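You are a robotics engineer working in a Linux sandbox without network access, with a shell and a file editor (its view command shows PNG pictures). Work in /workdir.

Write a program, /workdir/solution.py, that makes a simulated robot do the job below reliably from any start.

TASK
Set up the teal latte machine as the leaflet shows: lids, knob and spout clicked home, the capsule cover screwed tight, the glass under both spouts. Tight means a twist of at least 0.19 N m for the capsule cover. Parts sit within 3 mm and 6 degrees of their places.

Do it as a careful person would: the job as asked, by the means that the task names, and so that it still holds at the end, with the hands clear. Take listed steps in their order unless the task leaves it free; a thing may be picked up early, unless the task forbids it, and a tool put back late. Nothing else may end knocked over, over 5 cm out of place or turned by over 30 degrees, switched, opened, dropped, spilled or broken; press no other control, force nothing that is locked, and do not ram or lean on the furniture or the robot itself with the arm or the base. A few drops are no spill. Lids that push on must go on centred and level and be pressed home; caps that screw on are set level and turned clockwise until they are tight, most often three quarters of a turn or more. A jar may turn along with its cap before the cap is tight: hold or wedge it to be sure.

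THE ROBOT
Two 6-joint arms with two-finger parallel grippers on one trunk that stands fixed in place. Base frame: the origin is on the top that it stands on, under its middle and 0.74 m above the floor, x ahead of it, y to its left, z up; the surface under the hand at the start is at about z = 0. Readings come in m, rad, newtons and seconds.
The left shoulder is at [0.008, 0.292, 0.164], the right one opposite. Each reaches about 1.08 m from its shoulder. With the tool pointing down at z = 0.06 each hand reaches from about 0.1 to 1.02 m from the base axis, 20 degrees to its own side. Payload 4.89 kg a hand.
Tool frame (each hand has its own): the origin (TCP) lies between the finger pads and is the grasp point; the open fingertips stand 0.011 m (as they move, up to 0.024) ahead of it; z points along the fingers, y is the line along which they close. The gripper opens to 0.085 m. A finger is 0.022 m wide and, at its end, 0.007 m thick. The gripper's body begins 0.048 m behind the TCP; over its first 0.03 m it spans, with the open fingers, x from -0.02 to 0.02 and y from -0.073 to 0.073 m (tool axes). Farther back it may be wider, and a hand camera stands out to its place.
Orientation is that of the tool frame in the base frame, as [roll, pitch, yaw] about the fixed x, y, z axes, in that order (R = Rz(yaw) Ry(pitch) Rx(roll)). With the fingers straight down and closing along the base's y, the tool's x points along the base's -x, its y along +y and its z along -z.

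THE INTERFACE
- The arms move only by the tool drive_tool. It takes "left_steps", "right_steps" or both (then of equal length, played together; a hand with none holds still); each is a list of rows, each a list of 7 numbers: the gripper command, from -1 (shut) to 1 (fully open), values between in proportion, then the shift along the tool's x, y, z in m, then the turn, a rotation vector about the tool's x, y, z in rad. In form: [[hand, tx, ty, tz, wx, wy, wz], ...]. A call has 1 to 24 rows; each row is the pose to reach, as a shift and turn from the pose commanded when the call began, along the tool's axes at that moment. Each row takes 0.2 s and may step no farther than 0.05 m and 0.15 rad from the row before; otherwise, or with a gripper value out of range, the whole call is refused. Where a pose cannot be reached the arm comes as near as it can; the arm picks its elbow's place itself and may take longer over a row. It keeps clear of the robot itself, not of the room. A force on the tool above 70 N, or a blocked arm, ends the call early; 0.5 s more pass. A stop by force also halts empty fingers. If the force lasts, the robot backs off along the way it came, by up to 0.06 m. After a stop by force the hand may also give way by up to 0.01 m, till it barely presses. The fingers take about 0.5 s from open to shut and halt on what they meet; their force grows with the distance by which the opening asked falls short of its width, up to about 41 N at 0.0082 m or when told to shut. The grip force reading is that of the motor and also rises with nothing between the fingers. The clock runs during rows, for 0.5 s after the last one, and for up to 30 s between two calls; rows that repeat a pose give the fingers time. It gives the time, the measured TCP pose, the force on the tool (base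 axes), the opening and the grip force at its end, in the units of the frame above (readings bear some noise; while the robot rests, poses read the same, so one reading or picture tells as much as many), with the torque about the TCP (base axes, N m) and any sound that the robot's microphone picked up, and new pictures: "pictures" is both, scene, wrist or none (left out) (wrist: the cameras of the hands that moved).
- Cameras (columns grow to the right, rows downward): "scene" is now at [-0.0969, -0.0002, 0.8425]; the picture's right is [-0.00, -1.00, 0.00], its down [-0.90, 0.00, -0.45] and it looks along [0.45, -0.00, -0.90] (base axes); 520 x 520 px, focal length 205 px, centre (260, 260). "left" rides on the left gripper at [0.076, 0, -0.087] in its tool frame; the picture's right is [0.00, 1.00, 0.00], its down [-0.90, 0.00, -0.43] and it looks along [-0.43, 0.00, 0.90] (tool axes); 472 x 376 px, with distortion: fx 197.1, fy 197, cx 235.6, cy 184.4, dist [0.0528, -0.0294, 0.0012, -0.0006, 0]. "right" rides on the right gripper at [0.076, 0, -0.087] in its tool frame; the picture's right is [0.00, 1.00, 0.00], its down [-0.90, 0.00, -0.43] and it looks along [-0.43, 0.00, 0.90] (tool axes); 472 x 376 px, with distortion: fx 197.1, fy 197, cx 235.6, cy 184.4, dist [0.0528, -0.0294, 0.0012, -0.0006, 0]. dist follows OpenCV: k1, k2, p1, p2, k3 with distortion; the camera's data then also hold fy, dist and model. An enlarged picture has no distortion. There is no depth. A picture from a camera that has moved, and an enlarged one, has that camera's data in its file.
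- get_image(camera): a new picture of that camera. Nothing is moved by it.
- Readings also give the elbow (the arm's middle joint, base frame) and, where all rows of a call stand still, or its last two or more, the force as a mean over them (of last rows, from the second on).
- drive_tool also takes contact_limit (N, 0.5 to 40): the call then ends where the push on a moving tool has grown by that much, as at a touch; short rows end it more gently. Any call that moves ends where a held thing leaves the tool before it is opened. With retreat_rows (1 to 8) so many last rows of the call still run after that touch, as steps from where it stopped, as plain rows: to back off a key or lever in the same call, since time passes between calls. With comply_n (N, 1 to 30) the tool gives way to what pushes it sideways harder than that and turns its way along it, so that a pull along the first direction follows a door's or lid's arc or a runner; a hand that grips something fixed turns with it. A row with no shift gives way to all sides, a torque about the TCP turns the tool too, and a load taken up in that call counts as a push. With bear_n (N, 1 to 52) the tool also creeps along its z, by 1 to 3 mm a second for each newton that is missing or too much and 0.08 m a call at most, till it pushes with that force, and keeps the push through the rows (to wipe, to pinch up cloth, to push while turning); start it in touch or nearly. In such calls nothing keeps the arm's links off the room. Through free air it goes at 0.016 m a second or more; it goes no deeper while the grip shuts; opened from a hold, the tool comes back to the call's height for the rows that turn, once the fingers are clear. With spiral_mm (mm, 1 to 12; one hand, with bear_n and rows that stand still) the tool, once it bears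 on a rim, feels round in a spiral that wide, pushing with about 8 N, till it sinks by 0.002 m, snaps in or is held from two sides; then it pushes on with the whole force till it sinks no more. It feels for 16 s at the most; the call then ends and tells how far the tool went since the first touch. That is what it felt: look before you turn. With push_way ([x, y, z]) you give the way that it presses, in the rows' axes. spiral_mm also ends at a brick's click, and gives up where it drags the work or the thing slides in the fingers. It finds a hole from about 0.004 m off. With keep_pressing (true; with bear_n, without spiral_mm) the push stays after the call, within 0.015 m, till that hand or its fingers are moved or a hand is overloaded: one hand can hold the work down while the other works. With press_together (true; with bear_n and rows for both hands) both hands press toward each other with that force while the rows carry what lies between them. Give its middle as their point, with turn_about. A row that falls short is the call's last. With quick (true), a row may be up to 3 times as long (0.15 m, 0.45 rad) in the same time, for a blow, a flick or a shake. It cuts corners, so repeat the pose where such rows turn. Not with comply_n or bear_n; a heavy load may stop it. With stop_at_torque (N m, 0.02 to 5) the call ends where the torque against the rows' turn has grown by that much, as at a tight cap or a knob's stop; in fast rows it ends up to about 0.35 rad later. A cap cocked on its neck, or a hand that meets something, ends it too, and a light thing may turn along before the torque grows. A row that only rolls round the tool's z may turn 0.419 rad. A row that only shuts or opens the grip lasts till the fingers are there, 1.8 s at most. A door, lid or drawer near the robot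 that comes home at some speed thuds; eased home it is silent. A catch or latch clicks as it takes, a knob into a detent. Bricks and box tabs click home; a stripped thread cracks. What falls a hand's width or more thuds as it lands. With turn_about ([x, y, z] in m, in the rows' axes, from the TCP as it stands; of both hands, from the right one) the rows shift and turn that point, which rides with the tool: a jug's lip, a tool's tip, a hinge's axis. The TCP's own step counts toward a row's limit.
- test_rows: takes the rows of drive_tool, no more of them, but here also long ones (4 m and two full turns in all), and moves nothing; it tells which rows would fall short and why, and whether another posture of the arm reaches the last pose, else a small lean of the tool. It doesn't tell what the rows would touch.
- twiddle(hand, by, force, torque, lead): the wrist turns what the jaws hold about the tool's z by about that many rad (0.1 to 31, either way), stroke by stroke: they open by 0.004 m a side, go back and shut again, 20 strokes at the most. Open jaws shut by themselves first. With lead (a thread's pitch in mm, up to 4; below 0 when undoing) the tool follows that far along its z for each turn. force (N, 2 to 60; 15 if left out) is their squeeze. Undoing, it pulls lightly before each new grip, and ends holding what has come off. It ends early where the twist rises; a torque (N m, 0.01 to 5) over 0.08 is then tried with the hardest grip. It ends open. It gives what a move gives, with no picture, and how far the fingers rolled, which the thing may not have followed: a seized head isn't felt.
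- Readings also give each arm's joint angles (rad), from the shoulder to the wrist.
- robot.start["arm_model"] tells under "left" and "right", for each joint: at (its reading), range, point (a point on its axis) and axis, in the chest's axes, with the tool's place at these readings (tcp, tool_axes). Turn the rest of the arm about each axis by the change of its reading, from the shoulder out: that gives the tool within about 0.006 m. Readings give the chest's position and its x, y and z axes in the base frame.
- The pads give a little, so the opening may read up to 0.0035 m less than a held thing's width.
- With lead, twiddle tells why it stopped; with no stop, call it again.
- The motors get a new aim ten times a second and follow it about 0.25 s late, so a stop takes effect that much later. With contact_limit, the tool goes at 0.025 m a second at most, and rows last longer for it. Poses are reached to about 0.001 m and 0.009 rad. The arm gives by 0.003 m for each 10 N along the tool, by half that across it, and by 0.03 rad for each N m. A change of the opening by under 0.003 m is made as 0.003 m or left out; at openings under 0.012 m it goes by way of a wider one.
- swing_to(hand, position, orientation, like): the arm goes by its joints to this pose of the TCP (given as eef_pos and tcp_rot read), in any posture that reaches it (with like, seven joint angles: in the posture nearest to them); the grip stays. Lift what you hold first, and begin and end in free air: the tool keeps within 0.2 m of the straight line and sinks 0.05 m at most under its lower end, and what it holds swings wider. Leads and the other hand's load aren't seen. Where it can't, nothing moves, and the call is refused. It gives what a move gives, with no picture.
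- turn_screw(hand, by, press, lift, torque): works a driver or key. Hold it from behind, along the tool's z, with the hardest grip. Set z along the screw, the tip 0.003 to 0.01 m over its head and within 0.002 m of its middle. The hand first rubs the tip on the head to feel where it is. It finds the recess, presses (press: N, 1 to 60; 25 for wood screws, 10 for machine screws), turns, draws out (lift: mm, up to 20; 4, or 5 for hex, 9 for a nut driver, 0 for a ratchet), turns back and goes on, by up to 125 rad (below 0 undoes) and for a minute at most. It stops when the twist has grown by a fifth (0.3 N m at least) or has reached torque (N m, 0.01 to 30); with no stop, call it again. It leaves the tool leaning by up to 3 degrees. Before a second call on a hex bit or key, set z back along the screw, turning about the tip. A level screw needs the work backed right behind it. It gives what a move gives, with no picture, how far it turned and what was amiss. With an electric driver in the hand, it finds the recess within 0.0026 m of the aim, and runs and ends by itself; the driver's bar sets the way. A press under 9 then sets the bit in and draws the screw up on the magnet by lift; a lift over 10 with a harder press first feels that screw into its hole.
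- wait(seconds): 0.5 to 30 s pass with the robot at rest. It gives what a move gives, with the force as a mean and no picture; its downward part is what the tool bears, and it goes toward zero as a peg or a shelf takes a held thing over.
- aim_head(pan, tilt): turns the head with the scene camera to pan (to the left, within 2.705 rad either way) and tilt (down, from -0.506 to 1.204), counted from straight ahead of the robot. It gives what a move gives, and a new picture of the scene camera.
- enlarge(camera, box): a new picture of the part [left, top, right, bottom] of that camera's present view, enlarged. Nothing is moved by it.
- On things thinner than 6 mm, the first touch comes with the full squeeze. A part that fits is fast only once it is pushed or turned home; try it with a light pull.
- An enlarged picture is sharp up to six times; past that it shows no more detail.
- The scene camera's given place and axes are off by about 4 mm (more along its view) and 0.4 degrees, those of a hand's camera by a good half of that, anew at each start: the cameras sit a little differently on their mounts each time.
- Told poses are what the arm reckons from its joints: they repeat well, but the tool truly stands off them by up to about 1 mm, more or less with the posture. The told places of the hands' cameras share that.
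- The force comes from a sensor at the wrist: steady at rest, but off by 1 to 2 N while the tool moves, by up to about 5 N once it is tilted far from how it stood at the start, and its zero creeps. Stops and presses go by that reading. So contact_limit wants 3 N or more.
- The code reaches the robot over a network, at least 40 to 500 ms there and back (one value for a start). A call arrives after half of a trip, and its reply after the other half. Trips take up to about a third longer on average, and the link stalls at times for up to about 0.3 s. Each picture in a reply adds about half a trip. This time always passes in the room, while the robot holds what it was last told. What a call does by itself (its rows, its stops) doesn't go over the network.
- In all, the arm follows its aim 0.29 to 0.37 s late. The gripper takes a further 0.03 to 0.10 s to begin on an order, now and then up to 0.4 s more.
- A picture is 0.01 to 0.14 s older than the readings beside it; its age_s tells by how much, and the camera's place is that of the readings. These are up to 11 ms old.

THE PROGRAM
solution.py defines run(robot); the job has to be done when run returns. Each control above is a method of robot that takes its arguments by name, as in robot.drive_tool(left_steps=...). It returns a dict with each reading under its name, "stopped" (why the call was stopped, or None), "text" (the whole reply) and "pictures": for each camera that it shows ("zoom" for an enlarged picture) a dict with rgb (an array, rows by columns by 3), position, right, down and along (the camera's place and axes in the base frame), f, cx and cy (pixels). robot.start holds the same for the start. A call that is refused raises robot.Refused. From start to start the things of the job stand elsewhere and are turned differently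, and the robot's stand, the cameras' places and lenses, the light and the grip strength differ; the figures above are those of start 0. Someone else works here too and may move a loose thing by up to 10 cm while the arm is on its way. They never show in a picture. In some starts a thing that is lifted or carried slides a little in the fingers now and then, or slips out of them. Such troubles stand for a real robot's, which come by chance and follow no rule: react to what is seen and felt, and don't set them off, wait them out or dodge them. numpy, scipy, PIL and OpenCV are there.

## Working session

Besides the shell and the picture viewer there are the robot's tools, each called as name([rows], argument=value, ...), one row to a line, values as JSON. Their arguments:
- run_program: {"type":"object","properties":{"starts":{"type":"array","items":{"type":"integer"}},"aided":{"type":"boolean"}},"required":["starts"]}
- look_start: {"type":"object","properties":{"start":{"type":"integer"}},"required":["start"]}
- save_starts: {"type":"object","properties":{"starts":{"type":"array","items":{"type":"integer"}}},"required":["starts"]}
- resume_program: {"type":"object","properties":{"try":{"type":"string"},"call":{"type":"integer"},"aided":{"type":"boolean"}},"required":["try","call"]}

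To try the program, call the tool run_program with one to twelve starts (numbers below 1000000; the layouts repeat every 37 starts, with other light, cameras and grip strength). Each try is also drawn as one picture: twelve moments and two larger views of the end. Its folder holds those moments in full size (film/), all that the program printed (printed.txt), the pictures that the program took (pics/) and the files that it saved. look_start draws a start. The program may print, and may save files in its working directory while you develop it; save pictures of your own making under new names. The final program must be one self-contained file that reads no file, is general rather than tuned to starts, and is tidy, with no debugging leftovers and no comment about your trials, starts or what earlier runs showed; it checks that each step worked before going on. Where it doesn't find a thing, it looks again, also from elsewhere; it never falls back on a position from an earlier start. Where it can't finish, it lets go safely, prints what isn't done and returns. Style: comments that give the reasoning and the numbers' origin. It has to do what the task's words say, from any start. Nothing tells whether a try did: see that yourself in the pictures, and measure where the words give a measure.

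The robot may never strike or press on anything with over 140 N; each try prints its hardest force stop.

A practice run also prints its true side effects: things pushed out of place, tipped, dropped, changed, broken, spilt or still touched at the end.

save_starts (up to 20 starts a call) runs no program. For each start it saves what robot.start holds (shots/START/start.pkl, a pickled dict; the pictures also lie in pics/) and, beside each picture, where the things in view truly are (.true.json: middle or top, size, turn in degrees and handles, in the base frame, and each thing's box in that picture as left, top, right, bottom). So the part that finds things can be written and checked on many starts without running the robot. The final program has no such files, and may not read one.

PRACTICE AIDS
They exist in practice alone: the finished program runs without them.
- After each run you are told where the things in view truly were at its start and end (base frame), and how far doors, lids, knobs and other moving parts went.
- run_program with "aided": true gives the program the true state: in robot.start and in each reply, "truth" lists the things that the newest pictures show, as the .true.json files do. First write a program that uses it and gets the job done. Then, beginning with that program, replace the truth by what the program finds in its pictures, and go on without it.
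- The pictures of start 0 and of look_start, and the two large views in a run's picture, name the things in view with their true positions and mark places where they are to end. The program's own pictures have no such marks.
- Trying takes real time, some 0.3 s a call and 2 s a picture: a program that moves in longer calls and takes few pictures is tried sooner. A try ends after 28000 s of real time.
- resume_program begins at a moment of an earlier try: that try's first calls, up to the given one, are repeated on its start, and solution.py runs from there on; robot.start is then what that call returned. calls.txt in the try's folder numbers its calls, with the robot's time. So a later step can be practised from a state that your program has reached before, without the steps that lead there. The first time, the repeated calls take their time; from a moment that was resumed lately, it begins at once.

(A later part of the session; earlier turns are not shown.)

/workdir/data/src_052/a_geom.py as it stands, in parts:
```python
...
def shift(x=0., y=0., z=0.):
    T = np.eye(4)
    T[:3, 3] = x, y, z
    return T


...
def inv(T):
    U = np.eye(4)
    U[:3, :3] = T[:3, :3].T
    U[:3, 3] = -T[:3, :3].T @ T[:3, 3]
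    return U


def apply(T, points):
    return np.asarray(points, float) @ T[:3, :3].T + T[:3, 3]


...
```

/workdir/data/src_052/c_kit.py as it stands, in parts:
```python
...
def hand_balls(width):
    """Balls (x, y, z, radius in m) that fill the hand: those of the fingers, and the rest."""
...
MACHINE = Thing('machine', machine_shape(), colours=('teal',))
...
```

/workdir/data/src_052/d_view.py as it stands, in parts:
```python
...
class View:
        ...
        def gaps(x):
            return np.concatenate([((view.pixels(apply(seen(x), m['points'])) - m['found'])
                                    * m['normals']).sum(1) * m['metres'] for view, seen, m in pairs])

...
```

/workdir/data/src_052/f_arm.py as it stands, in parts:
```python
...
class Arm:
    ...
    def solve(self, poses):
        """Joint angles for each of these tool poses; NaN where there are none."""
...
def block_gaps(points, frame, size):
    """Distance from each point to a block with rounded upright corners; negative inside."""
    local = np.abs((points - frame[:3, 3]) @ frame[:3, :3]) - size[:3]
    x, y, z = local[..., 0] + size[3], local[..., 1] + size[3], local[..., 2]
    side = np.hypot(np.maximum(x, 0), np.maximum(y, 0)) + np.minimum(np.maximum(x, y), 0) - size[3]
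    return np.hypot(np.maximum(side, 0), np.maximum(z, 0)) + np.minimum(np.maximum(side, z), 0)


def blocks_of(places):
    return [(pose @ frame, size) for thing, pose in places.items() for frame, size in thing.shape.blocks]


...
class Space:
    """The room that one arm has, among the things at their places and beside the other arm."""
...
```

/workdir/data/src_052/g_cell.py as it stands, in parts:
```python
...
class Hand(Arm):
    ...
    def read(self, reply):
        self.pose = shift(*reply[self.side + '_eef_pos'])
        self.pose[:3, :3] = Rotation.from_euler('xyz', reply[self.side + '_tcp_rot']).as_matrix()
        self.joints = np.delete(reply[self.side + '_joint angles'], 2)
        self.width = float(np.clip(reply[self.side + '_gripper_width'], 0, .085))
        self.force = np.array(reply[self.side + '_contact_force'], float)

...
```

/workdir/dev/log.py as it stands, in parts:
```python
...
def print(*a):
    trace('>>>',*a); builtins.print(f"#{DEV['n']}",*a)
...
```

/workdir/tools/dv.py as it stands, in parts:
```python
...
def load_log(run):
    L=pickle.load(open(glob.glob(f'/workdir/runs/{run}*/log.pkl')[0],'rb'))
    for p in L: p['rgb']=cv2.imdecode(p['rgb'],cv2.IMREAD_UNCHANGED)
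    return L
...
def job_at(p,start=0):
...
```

View /workdir/pics/stops1208.png

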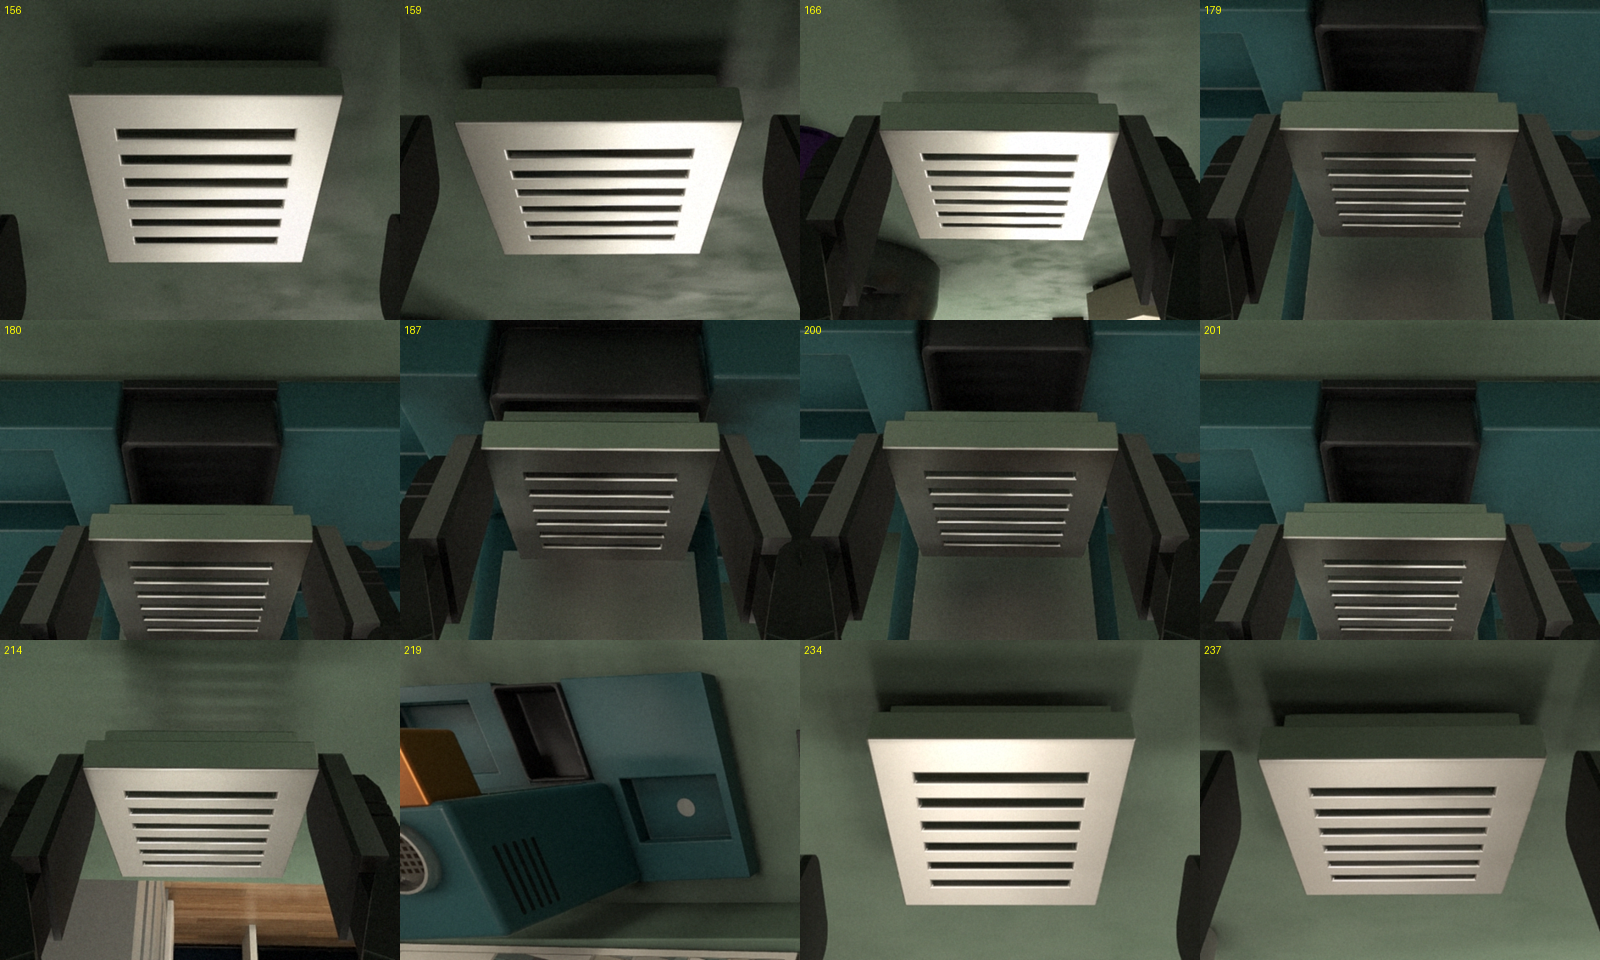

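```bash
cd /workdir && grep -n -v "search\|^        \|review" runs/053_start1208/trace.txt | sed -n '/hand_on drip grid/,/take water tank/p' | cut -c1-230 | head -30; echo; grep -h "== put drip grid" runs/05[01]*/trace.txt runs/053*/trace.txt runs/04[89]*/trace.txt | sed 's/.*\[//' | awk '{print $1,$5}' | sort | uniq -c; sed -n 1,182p src/h_plan.py
```

```text
148:#169 t=276 == hand_on drip grid [right cost 3.9 tilt 26 w 56] 
149:#169 t=276 == put drip grid [right cost 2.9 tilt 26 w 56]
150:    #169 route drip grid start gap 25.9 end gap 22.5 least 22.5 top 138 leaflet vs truth [-0.14 -0.11 -0.19] -0.5
151:    #172 measure_load drip grid met 0.73 moved [-0.04  0.29  0.02] [-0.15  0.07 -0.02] vs truth [-0.12  0.61 -0.06] 0.7
152:    #173 whole met 0.59 x [ 0.13  0.19 -0.07 -0.01  0.06 -0.88]
153:    #173 whole met 0.58 x [ 0.06  1.02  0.17 -0.01 -0.03 -0.03]
154:    #173 whole met 0.59 x [ 0.14  0.2  -0.07 -0.01  0.06 -0.89]
155:    #173 whole met 0.58 x [ 0.07  1.03  0.16 -0.01 -0.03 -0.03]
156:    #179 t=298 drive_tool right p=[329.1 -73.3  55.7] F=[ 1.1  0.  -1.8] M=[0.01 0.01 0.  ] w=55.9 ff=36.6 stopped in row 10 (right hand): TOUCH
157:    drip grid: load - goal [-0.41  0.47  0.06] F=[ 1.1  0.  -1.8]
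158:#181 t=302 == finish right drip grid 
159:    #182 check drip grid met 0.93 moved [-0.94  0.44  0.3 ] [-0.02  0.09 -0.16] vs truth [-0.18 -0.24  0.  ] 0.4
167:#190 t=302 == take water tank [left cost 2.6 tilt 0 w 54]

     11 left 26
      1 left 34
      1 right -34
     14 right 26
      2 right 34


# --------------------------------------------------------------- planning

# rest: the idle arm's joints. tool: the pose, in the part's frame, of the grip as it is turned for taking.
# spot: where on the bench the part goes (None: into its seat), spin: how it is turned there.
Plan = namedtuple('Plan', 'cost part hand rest grip tool spot spin')

# The tray is let into its bay this far out, so that the fingers stay in front of the machine.
TRAY_OUT = 26 * MM
# An idle arm holds its hand high: (pan in degrees towards the middle, lift, elbow).
RESTS = np.array([(pan * DEG, lift, elbow, lift + elbow, math.pi / 2, 0) for pan, lift, elbow in
                  ((0, -.25, 1.7), (0, -.7, 1.95), (-25, -.25, 1.7), (-25, -.7, 1.95), (20, -.15, 1.55),
                   (25, -.7, 1.95), (0, -.15, 1.35), (0, -1.05, 2.05), (25, -1.05, 2.05), (50, -1.05, 2.05),
                   (20, .15, .9), (45, -.1, 1.), (45, .25, .75), (45, -.4, 1.1), (60, -.05, .75), (60, .3, .5),
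                   (75, 0, .6))])


def chain(corners, count):
    """Poses along the straight lines between these."""
    return [corners[0]] + [between(a, b, k / count) for a, b in zip(corners, corners[1:]) for k in range(1, count + 1)]


def backed(tool):
    """The tool drawn back so far that its fingers are clear of what they held."""
    return tool @ shift(z=-.05)


class Planner(Cell):
    """Works out which hand takes a part, how, and what has to make way first."""

    def __init__(self, robot):
        super().__init__(robot)
        self.failures = Counter()

    def loose(self, places):
        return {part: places[part] for part in PARTS if part in places and part not in self.seated + list(IN_BLOCK)}

    def seat_of(self, part, host=None):
        """Where the hand lets go of a part, by its host's place or by this pose of the host."""
        seat = (self.places[part.host] if host is None else host) @ part.seat
        return seat @ shift(y=-TRAY_OUT) if part is TRAY else seat

    def hover(self, part, pose, tool):
        """The tool above its grip on a part, with the fingertips 35 mm higher than the part."""
        tool = pose @ tool
        tip = apply(tool, (0, 0, fingertip(.085)))
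        # Next to an arm's foot the hand comes in from the side, under the collar.
        outward = min(((tip - hand.foot) * (1, 1, 0) for hand in self.hands), key=norm)
        way = UP + unit(outward) * np.clip((.15 - norm(outward)) / .015, 0, 3)
        # The way runs along the pads, which stand aslant on a part that leans.
        way -= way @ tool[:3, 1] * tool[:3, 1]
        return shift(*way * (part.shape.heights(pose)[1] + .035 - tip[2]) / max(way[2], .5)) @ tool

    def way_in(self, part, goal):
        """A part's poses on its way to a goal: where it is looked at, just before it enters, and there."""
        def off(front, height):
            return shift(*self.places.get(MACHINE, goal)[:3, :3] @ (0, -front, height)) @ goal

        if on_bench(part, goal):
            return [raised(goal, .04), raised(goal, 4 * MM), goal]
        if part is GLASS:
            # It slides in from the front, sinking as it goes: the milk spout passes only 5 mm over its rim.
            return [off(.08, 4.5 * MM), off(0, 2 * MM), goal]
        # The hand is too tall to lift the grid straight over the tray, under the machine's head.
        return [off(.02 * (part is GRID), part.depth + .035), off(0, part.depth + 3 * MM), goal]

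    def tray_push(self, hand, places, out=TRAY_OUT):
        """The shut fingers' poses above the tray that stands this far out, before it, and where it is home; or None."""
        machine, fingers = self.places[MACHINE], hand_balls(0)[0]
        ways = []
        for lean, spin in itertools.product((12, 17, 22), (0, 45, -45, 90, -90)):
            tool = tool_at((3 * MM, 0, .018), 90 * DEG, lean * DEG, 0) @ turn(z=spin * DEG)
            middles = apply(tool, fingers[:, :3])
            foremost = (middles[:, 1] + fingers[:, 3])[middles[:, 2] < .032].max()
            ways.append([machine @ shift(0, -.082 - foremost - front, height) @ tool
                         for front, height in ((out + PLAY, .05), (out + PLAY, 0), (0, 0))])
        pushed = [TRAY, GRID] if GRID in self.seated else [TRAY]
        space = Space(hand, without(places, *pushed), self.other(hand), None)
        gaps = space.line_gaps([chain(way, 3) for way in ways], 0)
        return ways[gaps.argmax()] if gaps.max() > 3 * MM else None

    def fingertip_press(self, hand, part):
        """The shut fingers' poses above a part's top and on it; or None."""
        top, ways = apply(self.places[part], (0, 0, part.height)), []
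        for tilt, yaw in itertools.product((0, 12, -12, 25, -25), range(0, 360, 30)):
            # A tilted hand presses with the lower corner of its pads, 11 mm off their middle.
            tool = tool_at(top, yaw * DEG, tilt * DEG, 0) @ shift(x=-11 * MM * np.sign(tilt))
            ways.append([raised(tool, .03), tool])
        gaps = Space(hand, without(self.places, part), self.other(hand), self.other(hand).joints).line_gaps(ways, 0)
        costs = np.arange(len(ways)) // 12 + .2 * np.abs(hand.solve([way[0] for way in ways]) - hand.joints).sum(1)
        costs = np.where(gaps > 3 * MM, costs + .01 / np.maximum(gaps, 1e-4), np.inf)
        return ways[costs.argmin()] if np.isfinite(costs.min()) else None

    def rests(self, hand):
        """The postures in which this arm may idle, its present one first."""
        rests = RESTS[self.space(hand, beside=False).gaps(RESTS, .085, hand.load) > .012]
        return sorted(rests, key=lambda rest: np.abs(rest - hand.joints).max() > .05) or [hand.joints]

    def options(self, part, pose, grips, places, line):
        """For each hand and each grip that has room along line(tool): the cost, the part's turn, and the line.

        'pose' is where the part is when it is taken or let go.
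        """
        spaces = {hand: Space(hand, without(places, part), self.other(hand), None) for hand in self.hands}
        # The fingers come from above, and they close level on a part that has fallen flat.
        out, slope = {}, .1 if fallen(pose) and lies_flat(part, pose) else .6
        for grip in grips:
            rises = [(pose @ spin @ grip.tool)[2] for spin in part.turns]
            spins = [spin for spin, rise in zip(part.turns, rises) if rise[2] < -.3 and abs(rise[1]) < slope]
            lines = [line(spin @ grip.tool) for spin in spins]
            for hand in self.hands if lines else ():
                gaps = spaces[hand].line_gaps(lines, opened(grip.width))
                pan, _, elbow, _, _, roll = hand.solve([poses[-1] for poses in lines]).T
                strain = (.15 * np.abs(roll) + 3 * np.maximum(np.abs(elbow - 1.7) - .7, 0)
                          + 1.5 * np.maximum(pan - .8, 0))
                costs = np.where(gaps > 2.5 * MM, .02 / np.maximum(gaps, 1e-4) + strain, np.inf)
                best = costs.argmin()
                if np.isfinite(costs[best]):
                    out[hand, grip] = costs[best], spins[best], lines[best]
        return out

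    def takes(self, part, places):
        pose = places[part]
        return self.options(part, pose, part.fallen_grips if fallen(pose) else part.grips, places,
                            lambda tool: chain([self.hover(part, pose, tool), pose @ tool], 3))

    def puts(self, part, goal, places, takes):
        """The options for bringing a part to a goal, among these pairs of a hand and a grip."""
        way = chain(self.way_in(part, goal), 3)
        hulls = np.array([apply(pose, part.shape.hull) for pose in way])
        if clearance(hulls, self.loose(without(places, part))).min() < 4 * MM:
            return {}
        if not on_bench(part, goal):
            # The cover is turned about the tool's axis, and a push across that axis bends the wrist.
            steepest = 0 if part is COVER else 15 if part.catch and part not in IN_BLOCK else 90
            hands = [hand for hand in self.hands if part is not TRAY or self.tray_push(hand, places)]
            # Seen edge-on, a part and its seat don't show how far away they are. The glass has room to spare,
            # and what can't stand has to go in by the grip that it has.
            any_view = part is GLASS or part in IN_BLOCK
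            takes = [(hand, grip) for hand, grip in takes
                     if hand in hands and grip.tilt <= steepest and (any_view or grip.seen_from_above)]
        out = self.options(part, goal, dict.fromkeys(grip for _, grip in takes), places,
                           lambda tool: [pose @ tool for pose in way] + [backed(goal @ tool)])
        return {pair: out[pair] for pair in takes if pair in out}

    def plan(self, part, spot=None, taken=None):
        """The best way to bring a part to this spot, or else to its seat; or None.

        It is taken from its place, unless it has been taken by an earlier plan.
        """
        goal = self.seat_of(part) if spot is None else spot
        takes = ({(taken.hand, taken.grip): (0, taken.tool @ inv(taken.grip.tool), [taken.hand.pose])} if taken
                 else self.takes(part, self.places))
        plans, beside = [], {}
        for (hand, grip), put in self.puts(part, goal, self.places, takes).items():
            if hand not in beside:
                other = self.other(hand)
                beside[hand] = [(rest, Space(hand, {}, other, rest)) for rest in self.rests(other)]
            take = takes[hand, grip]
            cost = take[0] + put[0] + grip.cost + self.failures[hand, grip] ** 2 + self.failures[hand, part]
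            joints, load = hand.solve(take[2] + put[2]), (part, inv(grip.tool))
            clear = ((order, rest) for order, (rest, space) in enumerate(beside[hand])
                     if space.gaps(joints, .085).min() > 5 * MM and space.shoulder_gap(joints[:-1], load) > 5 * MM)
            plans += [Plan(cost + .3 * order, part, hand, rest, grip, take[1] @ grip.tool, spot, put[1] @ inv(take[1]))
                      for order, rest in itertools.islice(clear, 2)]
        feasible = []
        for plan in sorted(plans, key=lambda plan: plan.cost)[:8]:
            hand = plan.hand
            above, entry = hand.solve([takes[hand, plan.grip][2][0],
                                       self.way_in(part, goal @ plan.spin)[0] @ plan.tool])
            there, back = (Space(hand, places, self.other(hand), plan.rest)
                           for places in (self.places, without(self.places, part)))
            way = back.route(above, entry, plan.grip.width, (part, inv(plan.tool)))
            if way is not None and (taken or there.route(hand.joints, above, .085) is not None):
                # A load that slips from high up may land anyhow, so 0.1 m of height count like 15 degrees of tilt.
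                heights = carried(hand.links(way)[0], inv(plan.tool)[None, :3, 3])[..., 2]
                feasible.append(plan._replace(cost=plan.cost + 10 * heights.max()))
            if len(feasible) > 3:
                break
        return min(feasible, key=lambda plan: plan.cost, default=None)
```

```bash
cd /workdir && cat src/f_arm.py; cat tools/dv.py
```

```text
# ------------------------------------------------------------------- arms

class Arm:
    """The kinematics of one arm, elbow up, with the lengths of robot.start['arm_model'].

    The left arm is the mirror image of the right one, so both are worked out as a right arm.
    """
    UPPER, FORE, SHOULDER, ASIDE, WRIST, TOOL = .425, .392, .164, .134, .1, .2421
    # The joints' ranges less a reserve, and off the stretched elbow and the flat wrist, where small steps
    # of the tool ask for large ones of the joints. A tighter elbow would fold the wrist onto the shoulder.
    LOW = np.array([-2.9, -1.6, .3, -1.05, .4, -2.97])
    HIGH = np.array([2.9, 1.9, 2.74, 4.65, 2.74, 2.97])
    # Radii of the balls of links(): column, shoulder, upper arm, elbow, forearm, wrist.
    RADII = np.repeat([.078, .066, .058, .066, .048, .05], [3, 3, 6, 4, 6, 8])
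    # Towards things, each long link counts as thick all along as the housings at its ends.
    BULK = np.maximum(RADII, np.repeat([0, .086, 0, .082, 0, .076, 0], [4, 1, 1, 6, 3, 8, 7]))

    def __init__(self, base):
        self.mirror = np.array([1., -np.sign(base[1]), 1.])
        self.base = np.array([base[0], -abs(base[1]), self.SHOULDER])
        self.foot = np.array([base[0], base[1], 0.])
        # The balls are rough, so the links keep this much more away from things.
        self.margin = 3 * MM

    @staticmethod
    def _plane(pan):
        return np.c_[np.cos(pan), np.sin(pan), 0 * pan], np.c_[-np.sin(pan), np.cos(pan), 0 * pan]

    def solve(self, poses):
        """Joint angles for each of these tool poses; NaN where there are none."""
        poses = np.reshape(poses, (-1, 4, 4))
        x, z, tcp = (poses[:, :3, k] * self.mirror for k in (0, 2, 3))
        wrist = tcp - self.TOOL * z - self.base
        with np.errstate(invalid='ignore'):
            pan = np.arctan2(wrist[:, 1], wrist[:, 0]) - np.arcsin(self.ASIDE / np.hypot(*wrist[:, :2].T))
            ahead, side = self._plane(pan)
            link = unit(np.cross(z, side))
            end = wrist - self.WRIST * link
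            far, high = (end * ahead).sum(1), end[:, 2]
            elbow = np.arccos((far ** 2 + high ** 2 - self.UPPER ** 2 - self.FORE ** 2) / (2 * self.UPPER * self.FORE))
            lift = np.arctan2(far, high) - np.arctan2(self.FORE * np.sin(elbow), self.UPPER + self.FORE * np.cos(elbow))
            pitch = lift + elbow + math.pi / 2 - np.arctan2((link * ahead).sum(1), link[:, 2])
            roll = np.arctan2((x * np.cross(link, z)).sum(1), -(x * link).sum(1))
            joints = np.c_[pan, lift, elbow, wrap(pitch - 1.8) + 1.8, np.arccos((z * side).sum(1)), roll]
        joints[~((joints > self.LOW) & (joints < self.HIGH)).all(1)] = np.nan
        return joints

    def links(self, joints):
        """The tool poses, and the middles of the balls that fill the links, for these joints."""
        pan, lift, elbow, pitch, swing, roll = np.reshape(joints, (-1, 6)).T
        ahead, side = self._plane(pan)

        def leaning(angle):
            return np.sin(angle)[:, None] * ahead + np.cos(angle)[:, None] * UP

        upper, fore = self.UPPER * leaning(lift), self.FORE * leaning(lift + elbow)
        link = leaning(lift + elbow + math.pi / 2 - pitch)
        z = np.cos(swing)[:, None] * side + np.sin(swing)[:, None] * np.cross(side, link)
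        x = np.sin(roll)[:, None] * np.cross(link, z) - np.cos(roll)[:, None] * link
        end = upper + fore + self.ASIDE * side
        wrist = end + self.WRIST * link
        balls = ([0 * side + UP * d for d in (-.13, -.06, .01)] + [side * d for d in (.07, .138, .158)]
                 + [upper * k / 7 + .138 * side for k in range(1, 7)]
                 + [upper + side * d for d in (.158, .11, .06, .01)]
                 + [upper + fore * k / 7 + .007 * side for k in range(1, 7)]
                 + [end - side * d for d in (.127, .09, .05)] + [end + link * d for d in (-.02, .04)]
                 + [wrist + z * d for d in (-.02, .02, .05)])
        poses = np.tile(np.eye(4), (len(pan), 1, 1))
        x, z = x * self.mirror, z * self.mirror
        poses[:, :3] = np.dstack([x, np.cross(z, x), z, (self.base + wrist) * self.mirror + self.TOOL * z])
        return poses, (self.base + np.stack(balls, 1)) * self.mirror


def carried(poses, points):
    """These points of the tool frame, for each of the poses."""
    return points[:, :3] @ poses[:, :3, :3].transpose(0, 2, 1) + poses[:, None, :3, 3]


def block_gaps(points, frame, size):
    """Distance from each point to a block with rounded upright corners; negative inside."""
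    local = np.abs((points - frame[:3, 3]) @ frame[:3, :3]) - size[:3]
    x, y, z = local[..., 0] + size[3], local[..., 1] + size[3], local[..., 2]
    side = np.hypot(np.maximum(x, 0), np.maximum(y, 0)) + np.minimum(np.maximum(x, y), 0) - size[3]
    return np.hypot(np.maximum(side, 0), np.maximum(z, 0)) + np.minimum(np.maximum(side, z), 0)


def blocks_of(places):
    return [(pose @ frame, size) for thing, pose in places.items() for frame, size in thing.shape.blocks]


def clearance(points, places):
    """Distance from each point to the nearest of these things."""
    return np.min([np.ones(points.shape[:-1])] + [block_gaps(points, *block) for block in blocks_of(places)], axis=0)


def ball_gaps(middles, radii, others, other_radii):
    """The least gap between two sets of balls, for each row."""
    squares = ((middles ** 2).sum(-1)[..., None] + (others ** 2).sum(-1)[..., None, :]
               - 2 * middles @ np.swapaxes(others, -1, -2))
    return (np.sqrt(np.maximum(squares, 0)) - radii[:, None] - other_radii).min((-1, -2))


def small_steps(postures):
    return np.vstack([np.linspace(a, b, 2 + int(np.abs(b - a).max() / .025)) for a, b in zip(postures, postures[1:])])


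class Space:
    """The room that one arm has, among the things at their places and beside the other arm."""
    FAR = .05

    def __init__(self, arm, places, other, other_joints):
        """With other_joints None, the other arm counts only with its fixed column."""
        self.arm = arm
        self.blocks = blocks_of(places)
        # test_rows shows that the robot counts a collar round each foot to its body, 31 to 85 mm over the bench.
        self.collars = [(shift(*each.foot + .058 * UP), np.array([103, 103, 27, 103]) * MM) for each in (arm, other)]
        poses, links = other.links(np.zeros(6) if other_joints is None else other_joints)
        body = hand_balls(.085)[1]
        count = 3 if other_joints is None else None
        self.other = np.vstack([links[0], carried(poses, body)[0], poses[0, :3, 3]])[:count]
        # The robot itself refuses to come close to its other arm.
        self.other_radii = np.r_[other.RADII, body[:, 3], .055][:count] + .02
        # The shoulder sweeps low round the column. No way leads past a tall thing that stands there.
        swings = np.arange(-100, 101) * .025
        shoulders = arm.links(np.outer(arm.joints[0] + swings, (1, 0, 0, 0, 0, 0)))[1][:, 3:6]
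        gaps = (clearance(shoulders, places) - arm.BULK[3:6]).min(1)
        blocked = swings[gaps < min(6 * MM, gaps[100] - MM)]
        self.pans = arm.joints[0] + np.r_[blocked[blocked < 0].max(initial=-9), blocked[blocked > 0].min(initial=9)]

    def gaps(self, joints, width, load=None, landing=False):
        """The least free distance (FAR at the most, -1 out of reach) in each posture.

        load is (part, its pose in the tool). In landing, the fingers may come down close to
        what lies under them.
        """
        joints = np.reshape(joints, (-1, 6))
        gaps = np.full(len(joints), -1.)
        valid = np.isfinite(joints).all(1) & (joints[:, 0] > self.pans[0]) & (joints[:, 0] < self.pans[1])
        if not valid.any():
            return gaps
        poses, links = self.arm.links(joints[valid])
        fingers, body = hand_balls(round(width, 3))
        if load:
            hull = apply(load[1], load[0].shape.hull)
            fingers = np.vstack([fingers, np.c_[hull, np.full(len(hull), 2 * MM)]])
        groups = [(links[:, 6:], self.arm.BULK[6:] + self.arm.margin, self.blocks, False),
                  (carried(poses, body), body[:, 3], self.blocks + self.collars, False),
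                  (carried(poses, fingers), fingers[:, 3], self.blocks + self.collars, landing)]
        least = np.minimum(self.FAR, ball_gaps(links[:, 6:], self.arm.RADII[6:] + 4 * MM, self.other, self.other_radii))
        for middles, radii, blocks, lands in groups:
            centre, lowest = middles.mean(1), (middles[..., 2] - radii).min(1)
            extent = (np.linalg.norm(middles - centre[:, None], axis=2) + radii).max(1)
            for frame, size in blocks:
                rows = block_gaps(centre, frame, size) - extent < least
                if lands:
                    rows &= lowest < frame[2, 3] + np.abs(frame[2, :3]) @ size[:3] - MM
                if rows.any():
                    least[rows] = np.minimum(least[rows], (block_gaps(middles[rows], frame, size) - radii).min(1))
        for middles, radii, *_ in groups[1:]:
            least = np.minimum(least, ball_gaps(middles, radii, self.other, self.other_radii))
            least = np.minimum(least, ball_gaps(middles, radii, links[:, :20], self.arm.RADII[:20] + .01))
        folded = ball_gaps(links[:, 22:], self.arm.RADII[22:], links[:, :12], self.arm.RADII[:12] + .022)
        gaps[valid] = np.minimum(least, folded)
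        return gaps

    def shoulder_gap(self, joints, load):
        """How near a load comes to the shoulders. The robot keeps its hands off them, but knows nothing of loads."""
        return min((clearance(np.array([links[3:8], self.other[3:8]]), {load[0]: pose @ load[1]}) - Arm.BULK[3:8]).min()
                   for pose, links in zip(*self.arm.links(joints)))

    def line_gaps(self, lines, width):
        """The least gap along each of these chains of tool poses, which lead to a part or away from it."""
        joints = self.arm.solve(lines).reshape(len(lines), -1, 6)
        # A jump of a joint means that the wrist would have to unwind on the way.
        joints[~(np.abs(np.diff(joints, axis=1)).max((1, 2), initial=0) < 1)] = np.nan
        return self.gaps(joints, width, landing=True).reshape(len(lines), -1).min(1)

    def route(self, start, goal, width, load=None, floor=0., patience=200):
        """Joint angles, in small steps, of a free way between two postures; or None.

        The lowest way straight over the things, and over the floor, comes first: a load that
        slips then falls least far.
        """
        ends = np.array([start, goal])
        tight = self.gaps(ends, width, load) - 1.5 * MM
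        if not np.isfinite(ends).all() or tight[1] < -1.5 * MM:
            return None
        poses = self.arm.links(ends)[0]

        def free(postures):
            """Away from its ends a way keeps 20 mm clear of everything."""
            away = np.linalg.norm(self.arm.links(postures)[0][:, None, :3, 3] - poses[:, :3, 3], axis=2)
            needed = np.minimum(.02, (tight + .1 * np.maximum(away - .03, 0)).min(1))
            return self.gaps(postures, width, load) >= needed

        def climb(end, height):
            """The postures up from one end; a tilted hand may first draw back from under something."""
            pose = poses[end]
            rise = max(0, height - pose[2, 3]) * UP
            back = -.05 * unit(pose[:3, 2] * (1, 1, 0)) + min(.02, rise[2]) * UP
            for first in (rise / 4, back):
                way = np.vstack([ends[end], self.arm.solve([shift(*first + (rise - first[2] * UP) * k / 3) @ pose
                                                            for k in range(4)])])
                if np.isfinite(way).all() and free(small_steps(way)).all():
                    return way
            return ends[end:end + 1]

        for height in np.arange(max(floor, poses[:, 2, 3].min()), .56, .04):
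            way = small_steps([*climb(0, height), *climb(1, height)[::-1]])
            if free(way[::4]).all() and free(way).all():
                return way
        return self.roam([list(climb(end, .3)) for end in (0, 1)], free, patience)

    def roam(self, stems, free, patience):
        """Grow a tree of free ways from each stem, towards chance postures, till the two meet."""
        trees = [[stem[:k + 1] for k in range(len(stem))] for stem in stems]

        def grow(tree, target):
            way = min(tree, key=lambda way: norm((way[-1] - target) * (1, 1, 1, .5, .5, .2)))
            steps = small_steps([way[-1], target])
            count = int(np.argmin(np.r_[free(steps), False]))
            if count == len(steps) or count > 4:
                tree.append(way + [steps[-1 if count == len(steps) else count - 3]])
            return count == len(steps)

        for attempt in range(patience):
            stray = CHANCE.normal(0, (.4, .35, .45, .25, .25, .6))
            # The wrist makes up for shoulder and elbow, so that the hand stays about as level as it is.
            stray[3] += stray[1] + stray[2]
            target = stems[0][-1] + (stems[1][-1] - stems[0][-1]) * CHANCE.uniform() + stray
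            first, second = trees[::1 if attempt % 2 else -1]
            grow(first, np.clip(target, self.arm.LOW + .1, self.arm.HIGH - .1))
            if grow(second, first[-1][-1]):
                way, kept = trees[0][-1] + trees[1][-1][::-1], [0]
                while kept[-1] < len(way) - 1:
                    kept.append(next(k for k in range(len(way) - 1, kept[-1], -1)
                                     if k == kept[-1] + 1 or free(small_steps([way[kept[-1]], way[k]])).all()))
                return small_steps([way[k] for k in kept])
        return None
import sys,pickle,glob,os
sys.path.insert(0,'/workdir/tools')
for _f in sorted(glob.glob('/workdir/src/*.py')):
    exec(compile(open(_f).read(),_f,'exec'))
from mont import mont
from PIL import Image
np.set_printoptions(precision=2,suppress=True,linewidth=170)
def draw(view,items,scale=1,label='',reach=None):
    im=cv2.resize(view.rgb,None,fx=scale,fy=scale,interpolation=cv2.INTER_CUBIC).copy()
    for shape,seen in items:
        s,px,n,d,w=view.edges(shape,seen)
        for p in px:
            cv2.circle(im,tuple(np.round(((p+.5)*scale-.5)*8).astype(int)),6,(255,0,0),-1,cv2.LINE_AA,3)
    cv2.putText(im,label,(3,12),0,.42,(255,255,0),1,cv2.LINE_AA)
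    return Image.fromarray(im)
exec(open('/workdir/dev/names.py').read())
BY_NAME={t.name:t for t in PARTS+[MACHINE,BLOCK,LEAFLET,ROOM,BENCH,MAST]}
def load_log(run):
    L=pickle.load(open(glob.glob(f'/workdir/runs/{run}*/log.pkl')[0],'rb'))
    for p in L: p['rgb']=cv2.imdecode(p['rgb'],cv2.IMREAD_UNCHANGED)
    return L
class Fake:
    def __init__(s,i=0): s.start=pickle.load(open(f'/workdir/shots/{i}/start.pkl','rb'))
def job_at(p,start=0):
    j=Job(Fake(start)); j.places={BY_NAME[k]:v for k,v in p['places'].items()}
    for h in j.hands:
        d=p['hands'][h.side]; h.pose=d['pose']; h.joints=d['joints']; h.width=d['width']; h.camera.mount[:]=d['mount']; h.camera.on_carrier=d.get('on_carrier',h.camera.on_carrier); h.load=d['load'] and (BY_NAME[d['load'][0]],d['load'][1])
    j.seated=[BY_NAME[n] for n in p.get('seated',[])]
    j.dropped={BY_NAME[n] for n in p.get('dropped',[])}
    j.scene.mount[:]=p.get('scene_mount',0)
    if p['cam']=='scene': j.scene.on_carrier=Camera(p,np.eye(4)).on_carrier
    return j
def view_of(p,j=None):
    j=j or job_at(p); h=[h for h in j.hands if h.side==p['cam']]; h=h[0] if h else None
    return j,h,j.outlook(h,picture=p)
```

```bash
cd /workdir && cat > dev/t120.py <<'E'
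exec(open('/workdir/tools/dv.py').read())
import json
L=load_log('053_start1208')
p=[q for q in L if q['n']==173][0]
j=job_at(p,24); h=j.hands[1]
print('aided load in tool',h.load[1][:3,3]*1e3,'hand',h.pose[:3,3]*1e3)
d='runs/052_start1208/'
C=[l.split() for l in open(d+'calls.txt')]
en=[int(l[0]) for l in C if l[3]=='enlarge']; P=sorted(glob.glob(d+'pics/*_zoom.json'))
for n,f in zip(en,P):
    if n in (159,166,179,187,200,237,244,255,256,264,265):
        q=json.load(open(f)); T=shift(*q['position']); T[:3,:3]=Rotation.from_matrix(np.transpose([q[k] for k in ('right','down','along')])).as_matrix()
        pose=T@inv(h.camera.on_carrier); jo=h.solve(pose)
        print(n,'tcp',pose[:3,3]*1e3,'z',pose[:3,2],'joints',jo)
        if n in (187,):
            for t,pl in j.places.items():
                g=Space(h,{t:pl},j.hands[0],None).gaps(jo,.056)[0]
                if g<.05: print('    ',t.name,round(g*1e3,1))
            print('    other arm',Space(h,{},j.hands[0],j.hands[0].joints).gaps(jo,.056))
            fingers,body=hand_balls(.056)
            for nm,b in (('fingers',fingers),('body',body)):
                for k,bl in enumerate(blocks_of({MACHINE:j.places[MACHINE]})):
                    g=block_gaps(apply(pose,b[:,:3]),*bl)-b[:,3]
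                    if g.min()<.02: print('    ',nm,k,round(g.min()*1e3,1),b[g.argmin()]*1e3,bl[1]*1e3)
E
python3 dev/t120.py; grep -n "GRID = \|^GRID\|TRAY = " -A8 src/c_kit.py | head -60
```

```text
aided load in tool [-16.03   0.05  40.99] hand [308.7 -74.3  96.9]
159 tcp [ 209.39 -183.61   29.63] z [-0.05 -0.43 -0.9 ] joints [[0.76 0.03 2.43 2.11 1.85 2.51]]
166 tcp [ 208.71 -184.36   58.11] z [-0.06 -0.44 -0.9 ] joints [[ 0.76 -0.04  2.4   1.99  1.85  2.52]]
179 tcp [309.01 -74.43  96.41] z [ 0.44  0.02 -0.9 ] joints [[0.8  0.02 2.45 2.81 1.88 0.71]]
187 tcp [329.79 -72.79  61.54] z [ 0.44  0.01 -0.9 ] joints [[0.77 0.16 2.46 2.95 1.88 0.68]]
     bench 39.9
     machine 12.0
     drip tray 8.8
    other arm [0.05]
     fingers 0 12.0 [ 7.5  31.5  16.17  3.5 ] [58.5 85.  12.5  0. ]
     fingers 1 12.6 [  7.5  -31.5   16.17   3.5 ] [55.5 85.  12.5  0. ]
     body 5 18.9 [-42.   0. -95.  18.] [34.   21.   18.25  3.  ]
200 tcp [310.41 -75.44  95.47] z [ 0.43  0.01 -0.9 ] joints [[0.8  0.02 2.45 2.79 1.88 0.71]]
237 tcp [ 150.9  -120.08   29.27] z [-0.43 -0.02 -0.9 ] joints [[ 0.62 -0.01  2.47  2.08  1.33 -2.6 ]]
244 tcp [ 150.61 -120.05   58.56] z [-0.44 -0.02 -0.9 ] joints [[ 0.62 -0.09  2.43  1.95  1.33 -2.61]]
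255 tcp [310.53 -72.92  97.98] z [ 0.44  0.02 -0.9 ] joints [[0.8  0.02 2.45 2.81 1.87 0.71]]
256 tcp [310.52 -72.92  97.98] z [ 0.44  0.02 -0.9 ] joints [[0.8  0.02 2.45 2.81 1.87 0.71]]
265 tcp [306.34 -72.57 101.  ] z [ 0.44  0.01 -0.9 ] joints [[0.82 0.01 2.44 2.79 1.89 0.74]]
215:TRAY = Part('drip tray',
216-            Shape().body(28, 37, 4, [(0, 2), (2, 0), (23.3, 0), (24, .7)], edges='outline', hides=False)
217-            .hollow(25.6, 34.6, 6, 24, 2).mark(26, 35, 2, 24).mark(23.5, 32.5, 0, 6.4, tone=1),
218-            math.pi, ('grey',),
219-            grips(56, 6, (90,), (12, 20, 28, 0), (-30,), 12) + grips(56, 6, (90,), (-24, -32), (30,), -24, 1.5)
220-            + grips(56, 6, (90,), cost=2) + grips(74, 6, cost=2),
221-            MACHINE, (3, -45, 8), 20)
222:GRID = Part('drip grid', grid_shape(), math.pi, ('grey', 'cream'),
223-            grips(56, 7, (90,), (12, 18, 26, 34), (-24, -14), 18) + grips(56, 7, (90,), (-34, -42), (24, 14), -34, 1.5)
224-            + grips(56, 7, (90,), (0,), cost=2) + grips(74, 7, cost=2),
225-            TRAY, (0, 0, 18), 6)
226-TANK = Part('water tank', vessel_shape(42.5, 140), math.pi, ('clear',),
227-            grips(54, 108) + by_the_wall(140), MACHINE, (-91, 20, 13), 15)
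228-TANK_LID = Part('tank lid',
229-                Shape().body(43, 27.5, 2, [(6, 1), (7, 0), (11, 0), (12, 1)], edges='outline')
230-                .body(21.5, 6, 2.5, [(12, 0), (24.5, 0), (26, 1.5)], edges='outline')
--
271:GRID.may_fall([(75, 0, 0), (180, 0, 0)], slanted(56, 4.5, (90,), (135,)) + slanted(56, 3, (90,), (120,))
272-              + slanted(56, 9, (90,), (180,)) + slanted(74, 9, tilts=(180,)))
273-TANK.may_fall(FLAT_SIDES, slanted(54, 115, tilts=(45, 90)) + slanted(54, 25, tilts=(135, 180)))
274-TANK_LID.may_fall([(75, 0, 0), (0, 75, 0), (147, 0, 0)], slanted(55, 9, tilts=(120, 135, 180))
275-                  + slanted(78.6, -3, (90,), (130,)) + slanted(78.6, 1, (90,), (180,)))
276-CAPSULE.may_fall([(0, 105.7, 0), (0, 180, 0)],
277-                 slanted(26.5, 15, tilts=(45, 60, 75)) + slanted(36.6, 9, tilts=(135, 150, 180)))
278-COVER.may_fall([(0, 90, spin) for spin in (0, 45, 90, 135)] + [(0, 150, 90), (0, 180, 0)],
279-               slanted(55, 18) + endwise(46, (0, 23), 3))
```

```bash
cd /workdir && sed -n 1,175p src/c_kit.py
```

```text
# ------------------------------------------------------------- the gripper
# Sizes in mm and tool axes, measured in pictures that one hand took of the other.

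# Room between each finger and a part, on the way to it and from it.
PLAY = 6 * MM


def opened(width):
    return min(.085, width + 2 * PLAY)


def fingertip(width):
    """How far the fingertips stand ahead of the TCP: they swing on links of 57 mm."""
    return .0245 - .0572 + math.sqrt(.0572 ** 2 - (width / 2 - .005) ** 2)


def finger_joints(width):
    """Half the opening, the fingertip's z, and the (y, z) of the joints of a finger's links."""
    half, tip = width / 2 / MM, fingertip(width) / MM
    knuckle = np.array([57, -64]) + np.array([7, -25]) * width / .085
    return half, tip, np.array([(13, -80), (half + 8, tip - 43), (half + 26, tip - 51), knuckle, (35, -90)])


@functools.lru_cache
def hand_shape(width):
    """What the hand hides from the cameras."""
    half, tip, joints = finger_joints(width)
    shape = Shape().body(18, 34, 12, [(-100, 0), (-50, 4)], edges=None).drum(38, [(-200, 0), (-100, 0)], edges=None)
    for side in (-1, 1):
        shape.box(10.5, 3.3, tip - 38, tip - 1, (0, side * (half + 4)), edges=None)
        shape.box(8, 3, tip - 40, tip - 6, (0, side * (half + 10)), edges=None)
        for (a, b), depth in zip(zip(joints, joints[1:]), (18, 13, 13, 13)):
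            y, z = b - a
            frame = shift(0, side * a[0] * MM, a[1] * MM) @ turn(x=math.atan2(-side * y, z))
            shape.box(depth, 6, -3, math.hypot(y, z) + 3, frame=frame, edges=None)
    return shape


@functools.lru_cache
def hand_balls(width):
    """Balls (x, y, z, radius in m) that fill the hand: those of the fingers, and the rest."""
    half, tip, joints = finger_joints(width)
    fingers = [(x, half + 3.5, tip - z, 3.5) for x in (-7.5, 0, 7.5) for z in (3.5, 11, 21, 33)]
    fingers += [(x, half + 8, tip - z, 5) for x in (-3, 3) for z in (11, 21, 33)]
    body = [(x, *(a + (b - a) * share), 8) for (a, b), depth in zip(zip(joints, joints[1:]), (12, 7, 7, 7))
            for x in (-depth, depth) for share in (.5, 1)]
    body += [(0, 9, -64, 17), (0, 25, -84, 19)]
    fingers, body = (np.vstack([side, np.multiply(side, (1, -1, 1, 1))]) for side in (fingers, body))
    body = np.vstack([body, [(0, 0, -z, 40) for z in (115, 140, 170, 200)],
                      [(-42, 0, -95, 18), (-42, 0, -112, 18), (82, 0, -99, 21), (54, 0, -108, 12)]])
    return fingers * MM, body * MM


@dataclass(eq=False)
class Grip:
    """The tool's pose in a part's frame, the part's width there, the tilt in degrees, and how little it is liked."""
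    tool: np.ndarray
    width: float
    tilt: float
    cost: float

    @property
    def seen_from_above(self):
        """Whether the hand's camera looks down on the upright part by over 17 degrees."""
        return self.tool[2, :3] @ unit(np.array([-.076, 0, .087 + fingertip(self.width)])) < -.3


def tool_at(point, yaw, tilt, width):
    """The tool with its fingertips' middle at this point.

    With yaw and tilt 0 the fingers point down and close along y, with the camera towards -x;
    a tilt leans the hand towards its camera's side.
    """
    return shift(*point) @ turn(z=yaw) @ turn(y=math.pi - tilt) @ shift(z=-fingertip(width))


def grips(width, low, yaws=(0,), tilts=(0, 15, -15, 30, -30, 45, -45), ahead=(0,), best_tilt=0, cost=0):
    """Ways to hold a part where it is this wide, with no fingertip lower than 'low' (mm).

    Yaws and tilts are in degrees; 'ahead' moves the fingertips along the pads' width.
    """
    out = []
    for yaw, tilt, step in itertools.product(yaws, tilts, ahead):
        # The lower corner of a tilted pad, which is 22 mm wide, sets the height.
        point = apply(turn(z=yaw * DEG), [step * MM, 0, (low + 11 * abs(math.sin(tilt * DEG))) * MM])
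        out.append(Grip(tool_at(point, yaw * DEG, tilt * DEG, width * MM), width * MM, abs(tilt),
                        cost + abs(tilt - best_tilt) / 15))
    return out


def by_the_wall(height):
    """Ways to pinch a vessel's long wall, where there is no room for the fingers round it."""
    return [Grip(shift(y=25.75 * MM) @ grip.tool, grip.width, grip.tilt, grip.cost)
            for grip in grips(2.5, height - 20, (0, 180), (0, 20, -20), cost=8)]


def slanted(width, height, yaws=(0,), tilts=(45, 60, 90, 120, 135, 180), up=0):
    """Ways to hold a fallen part, with the fingertips at this height of its axis (mm), tilted to either side.

    Going from one slant to the opposite one, the hand turns the part by a quarter. 'up' moves the pads
    along their width, away from the bench. Pads that stand square reach 4 mm past the axis.
    """
    return [Grip(tool_at((0, 0, height * MM), yaw * DEG, tilt * DEG, width * MM)
                 @ shift(up * MM * np.sign(tilt), 0, 4 * MM * (tilt % 90 == 0)),
                 width * MM, abs(tilt), abs(abs(tilt) % 90 - 45) / 30)
            for yaw in yaws for tilt in {*tilts, *np.negative(tilts)} - {-180}]


def endwise(width, middle, past, tilts=(0,)):
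    """Ways to hold a fallen part with the fingers closing along its axis, at this point (x, z) and so far past it.

    They serve to take it away from what it has rolled against.
    """
    frame = shift(middle[0] * MM, 0, middle[1] * MM)
    return [Grip(frame @ turn(x=side * 90 * DEG) @ grip.tool, grip.width, 90, grip.cost)
            for side in (1, -1) for grip in grips(width, -past, (0, 180), tilts, cost=2)]


def by_the_nozzle():
    """Ways to hold the spout that lies on its side: by its nozzle, whose axis is 4 mm over the bench.

    The pads' corners reach 3.5 mm past that axis. They close level, though the spout slopes by 4 degrees.
    Unless the camera is on the side of the spout's top, a finger hides its head.
    """
    nozzle = shift(-.053, 0, .004) @ turn(y=28.3 * DEG)
    return [Grip(nozzle @ grip.tool, grip.width, 90, grip.cost + 4 * (grip.tool[2, 0] < 0)) for tilt in (36, 45, 52, 58)
            for grip in slanted(8, 0, (86, 94, 266, 274), (tilt,), up=11 - 3.5 / math.cos(tilt * DEG))]


# ----------------------------------------------------- the machine's parts
# All sizes (mm) were measured in the hand cameras' pictures. A thing's frame stands under
# its middle; the machine's x runs to its right and its y to its back.

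class Thing:
    """period: the turn after which it looks the same (0: round). colours: what it looks like.

    rests: how it stands on the bench, with a span of headings. falls: the same for how it may lie after a fall.
    """

    def __init__(self, name, shape, period=2 * math.pi, colours=()):
        self.name, self.shape, self.period, self.colours = name, shape, period, colours
        self.height = shape.samples[:, 2].max(initial=0)
        self.radius = np.hypot(*shape.samples[:, :2].T).max(initial=0)
        self.rests, self.falls = [(np.eye(4), (0, period))], []


class Part(Thing):
    """A thing that has a seat on a host.

    depth: how far (mm) it sinks between first entering the seat and being home. catch: the last
    stretch of that, which takes a push or a thread.
    """

    def __init__(self, name, shape, period, colours, grips, host, seat, depth, catch=0, round_=False):
        super().__init__(name, shape, period, colours)
        self.grips, self.host = grips, host
        self.seat, self.depth, self.catch = shift(*np.multiply(seat, MM)), depth * MM, catch * MM
        # The turns that make no difference to a grip or to the seat.
        self.turns = [turn(z=a) for a in np.arange(0, 6.28, 15 * DEG if round_ or not period else period)]
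        self.fallen_grips = []

    def may_fall(self, attitudes, fallen_grips):
        """Note how it may come to lie, as (roll, pitch, spin about its axis) in degrees, and how it is held then."""
        self.fallen_grips = fallen_grips
        for roll, pitch, spin in np.multiply(attitudes, DEG):
            pose = turn(roll, pitch) @ turn(z=spin)
            points = apply(pose, self.shape.samples[:, :3])
            middle = (points.min(0) + points.max(0)) / 2
            rest = shift(-middle[0], -middle[1], -points[:, 2].min()) @ pose
            self.falls.append((rest, (0, self.period if lean_of(pose) > 179 * DEG else 2 * math.pi)))


def machine_shape():
```

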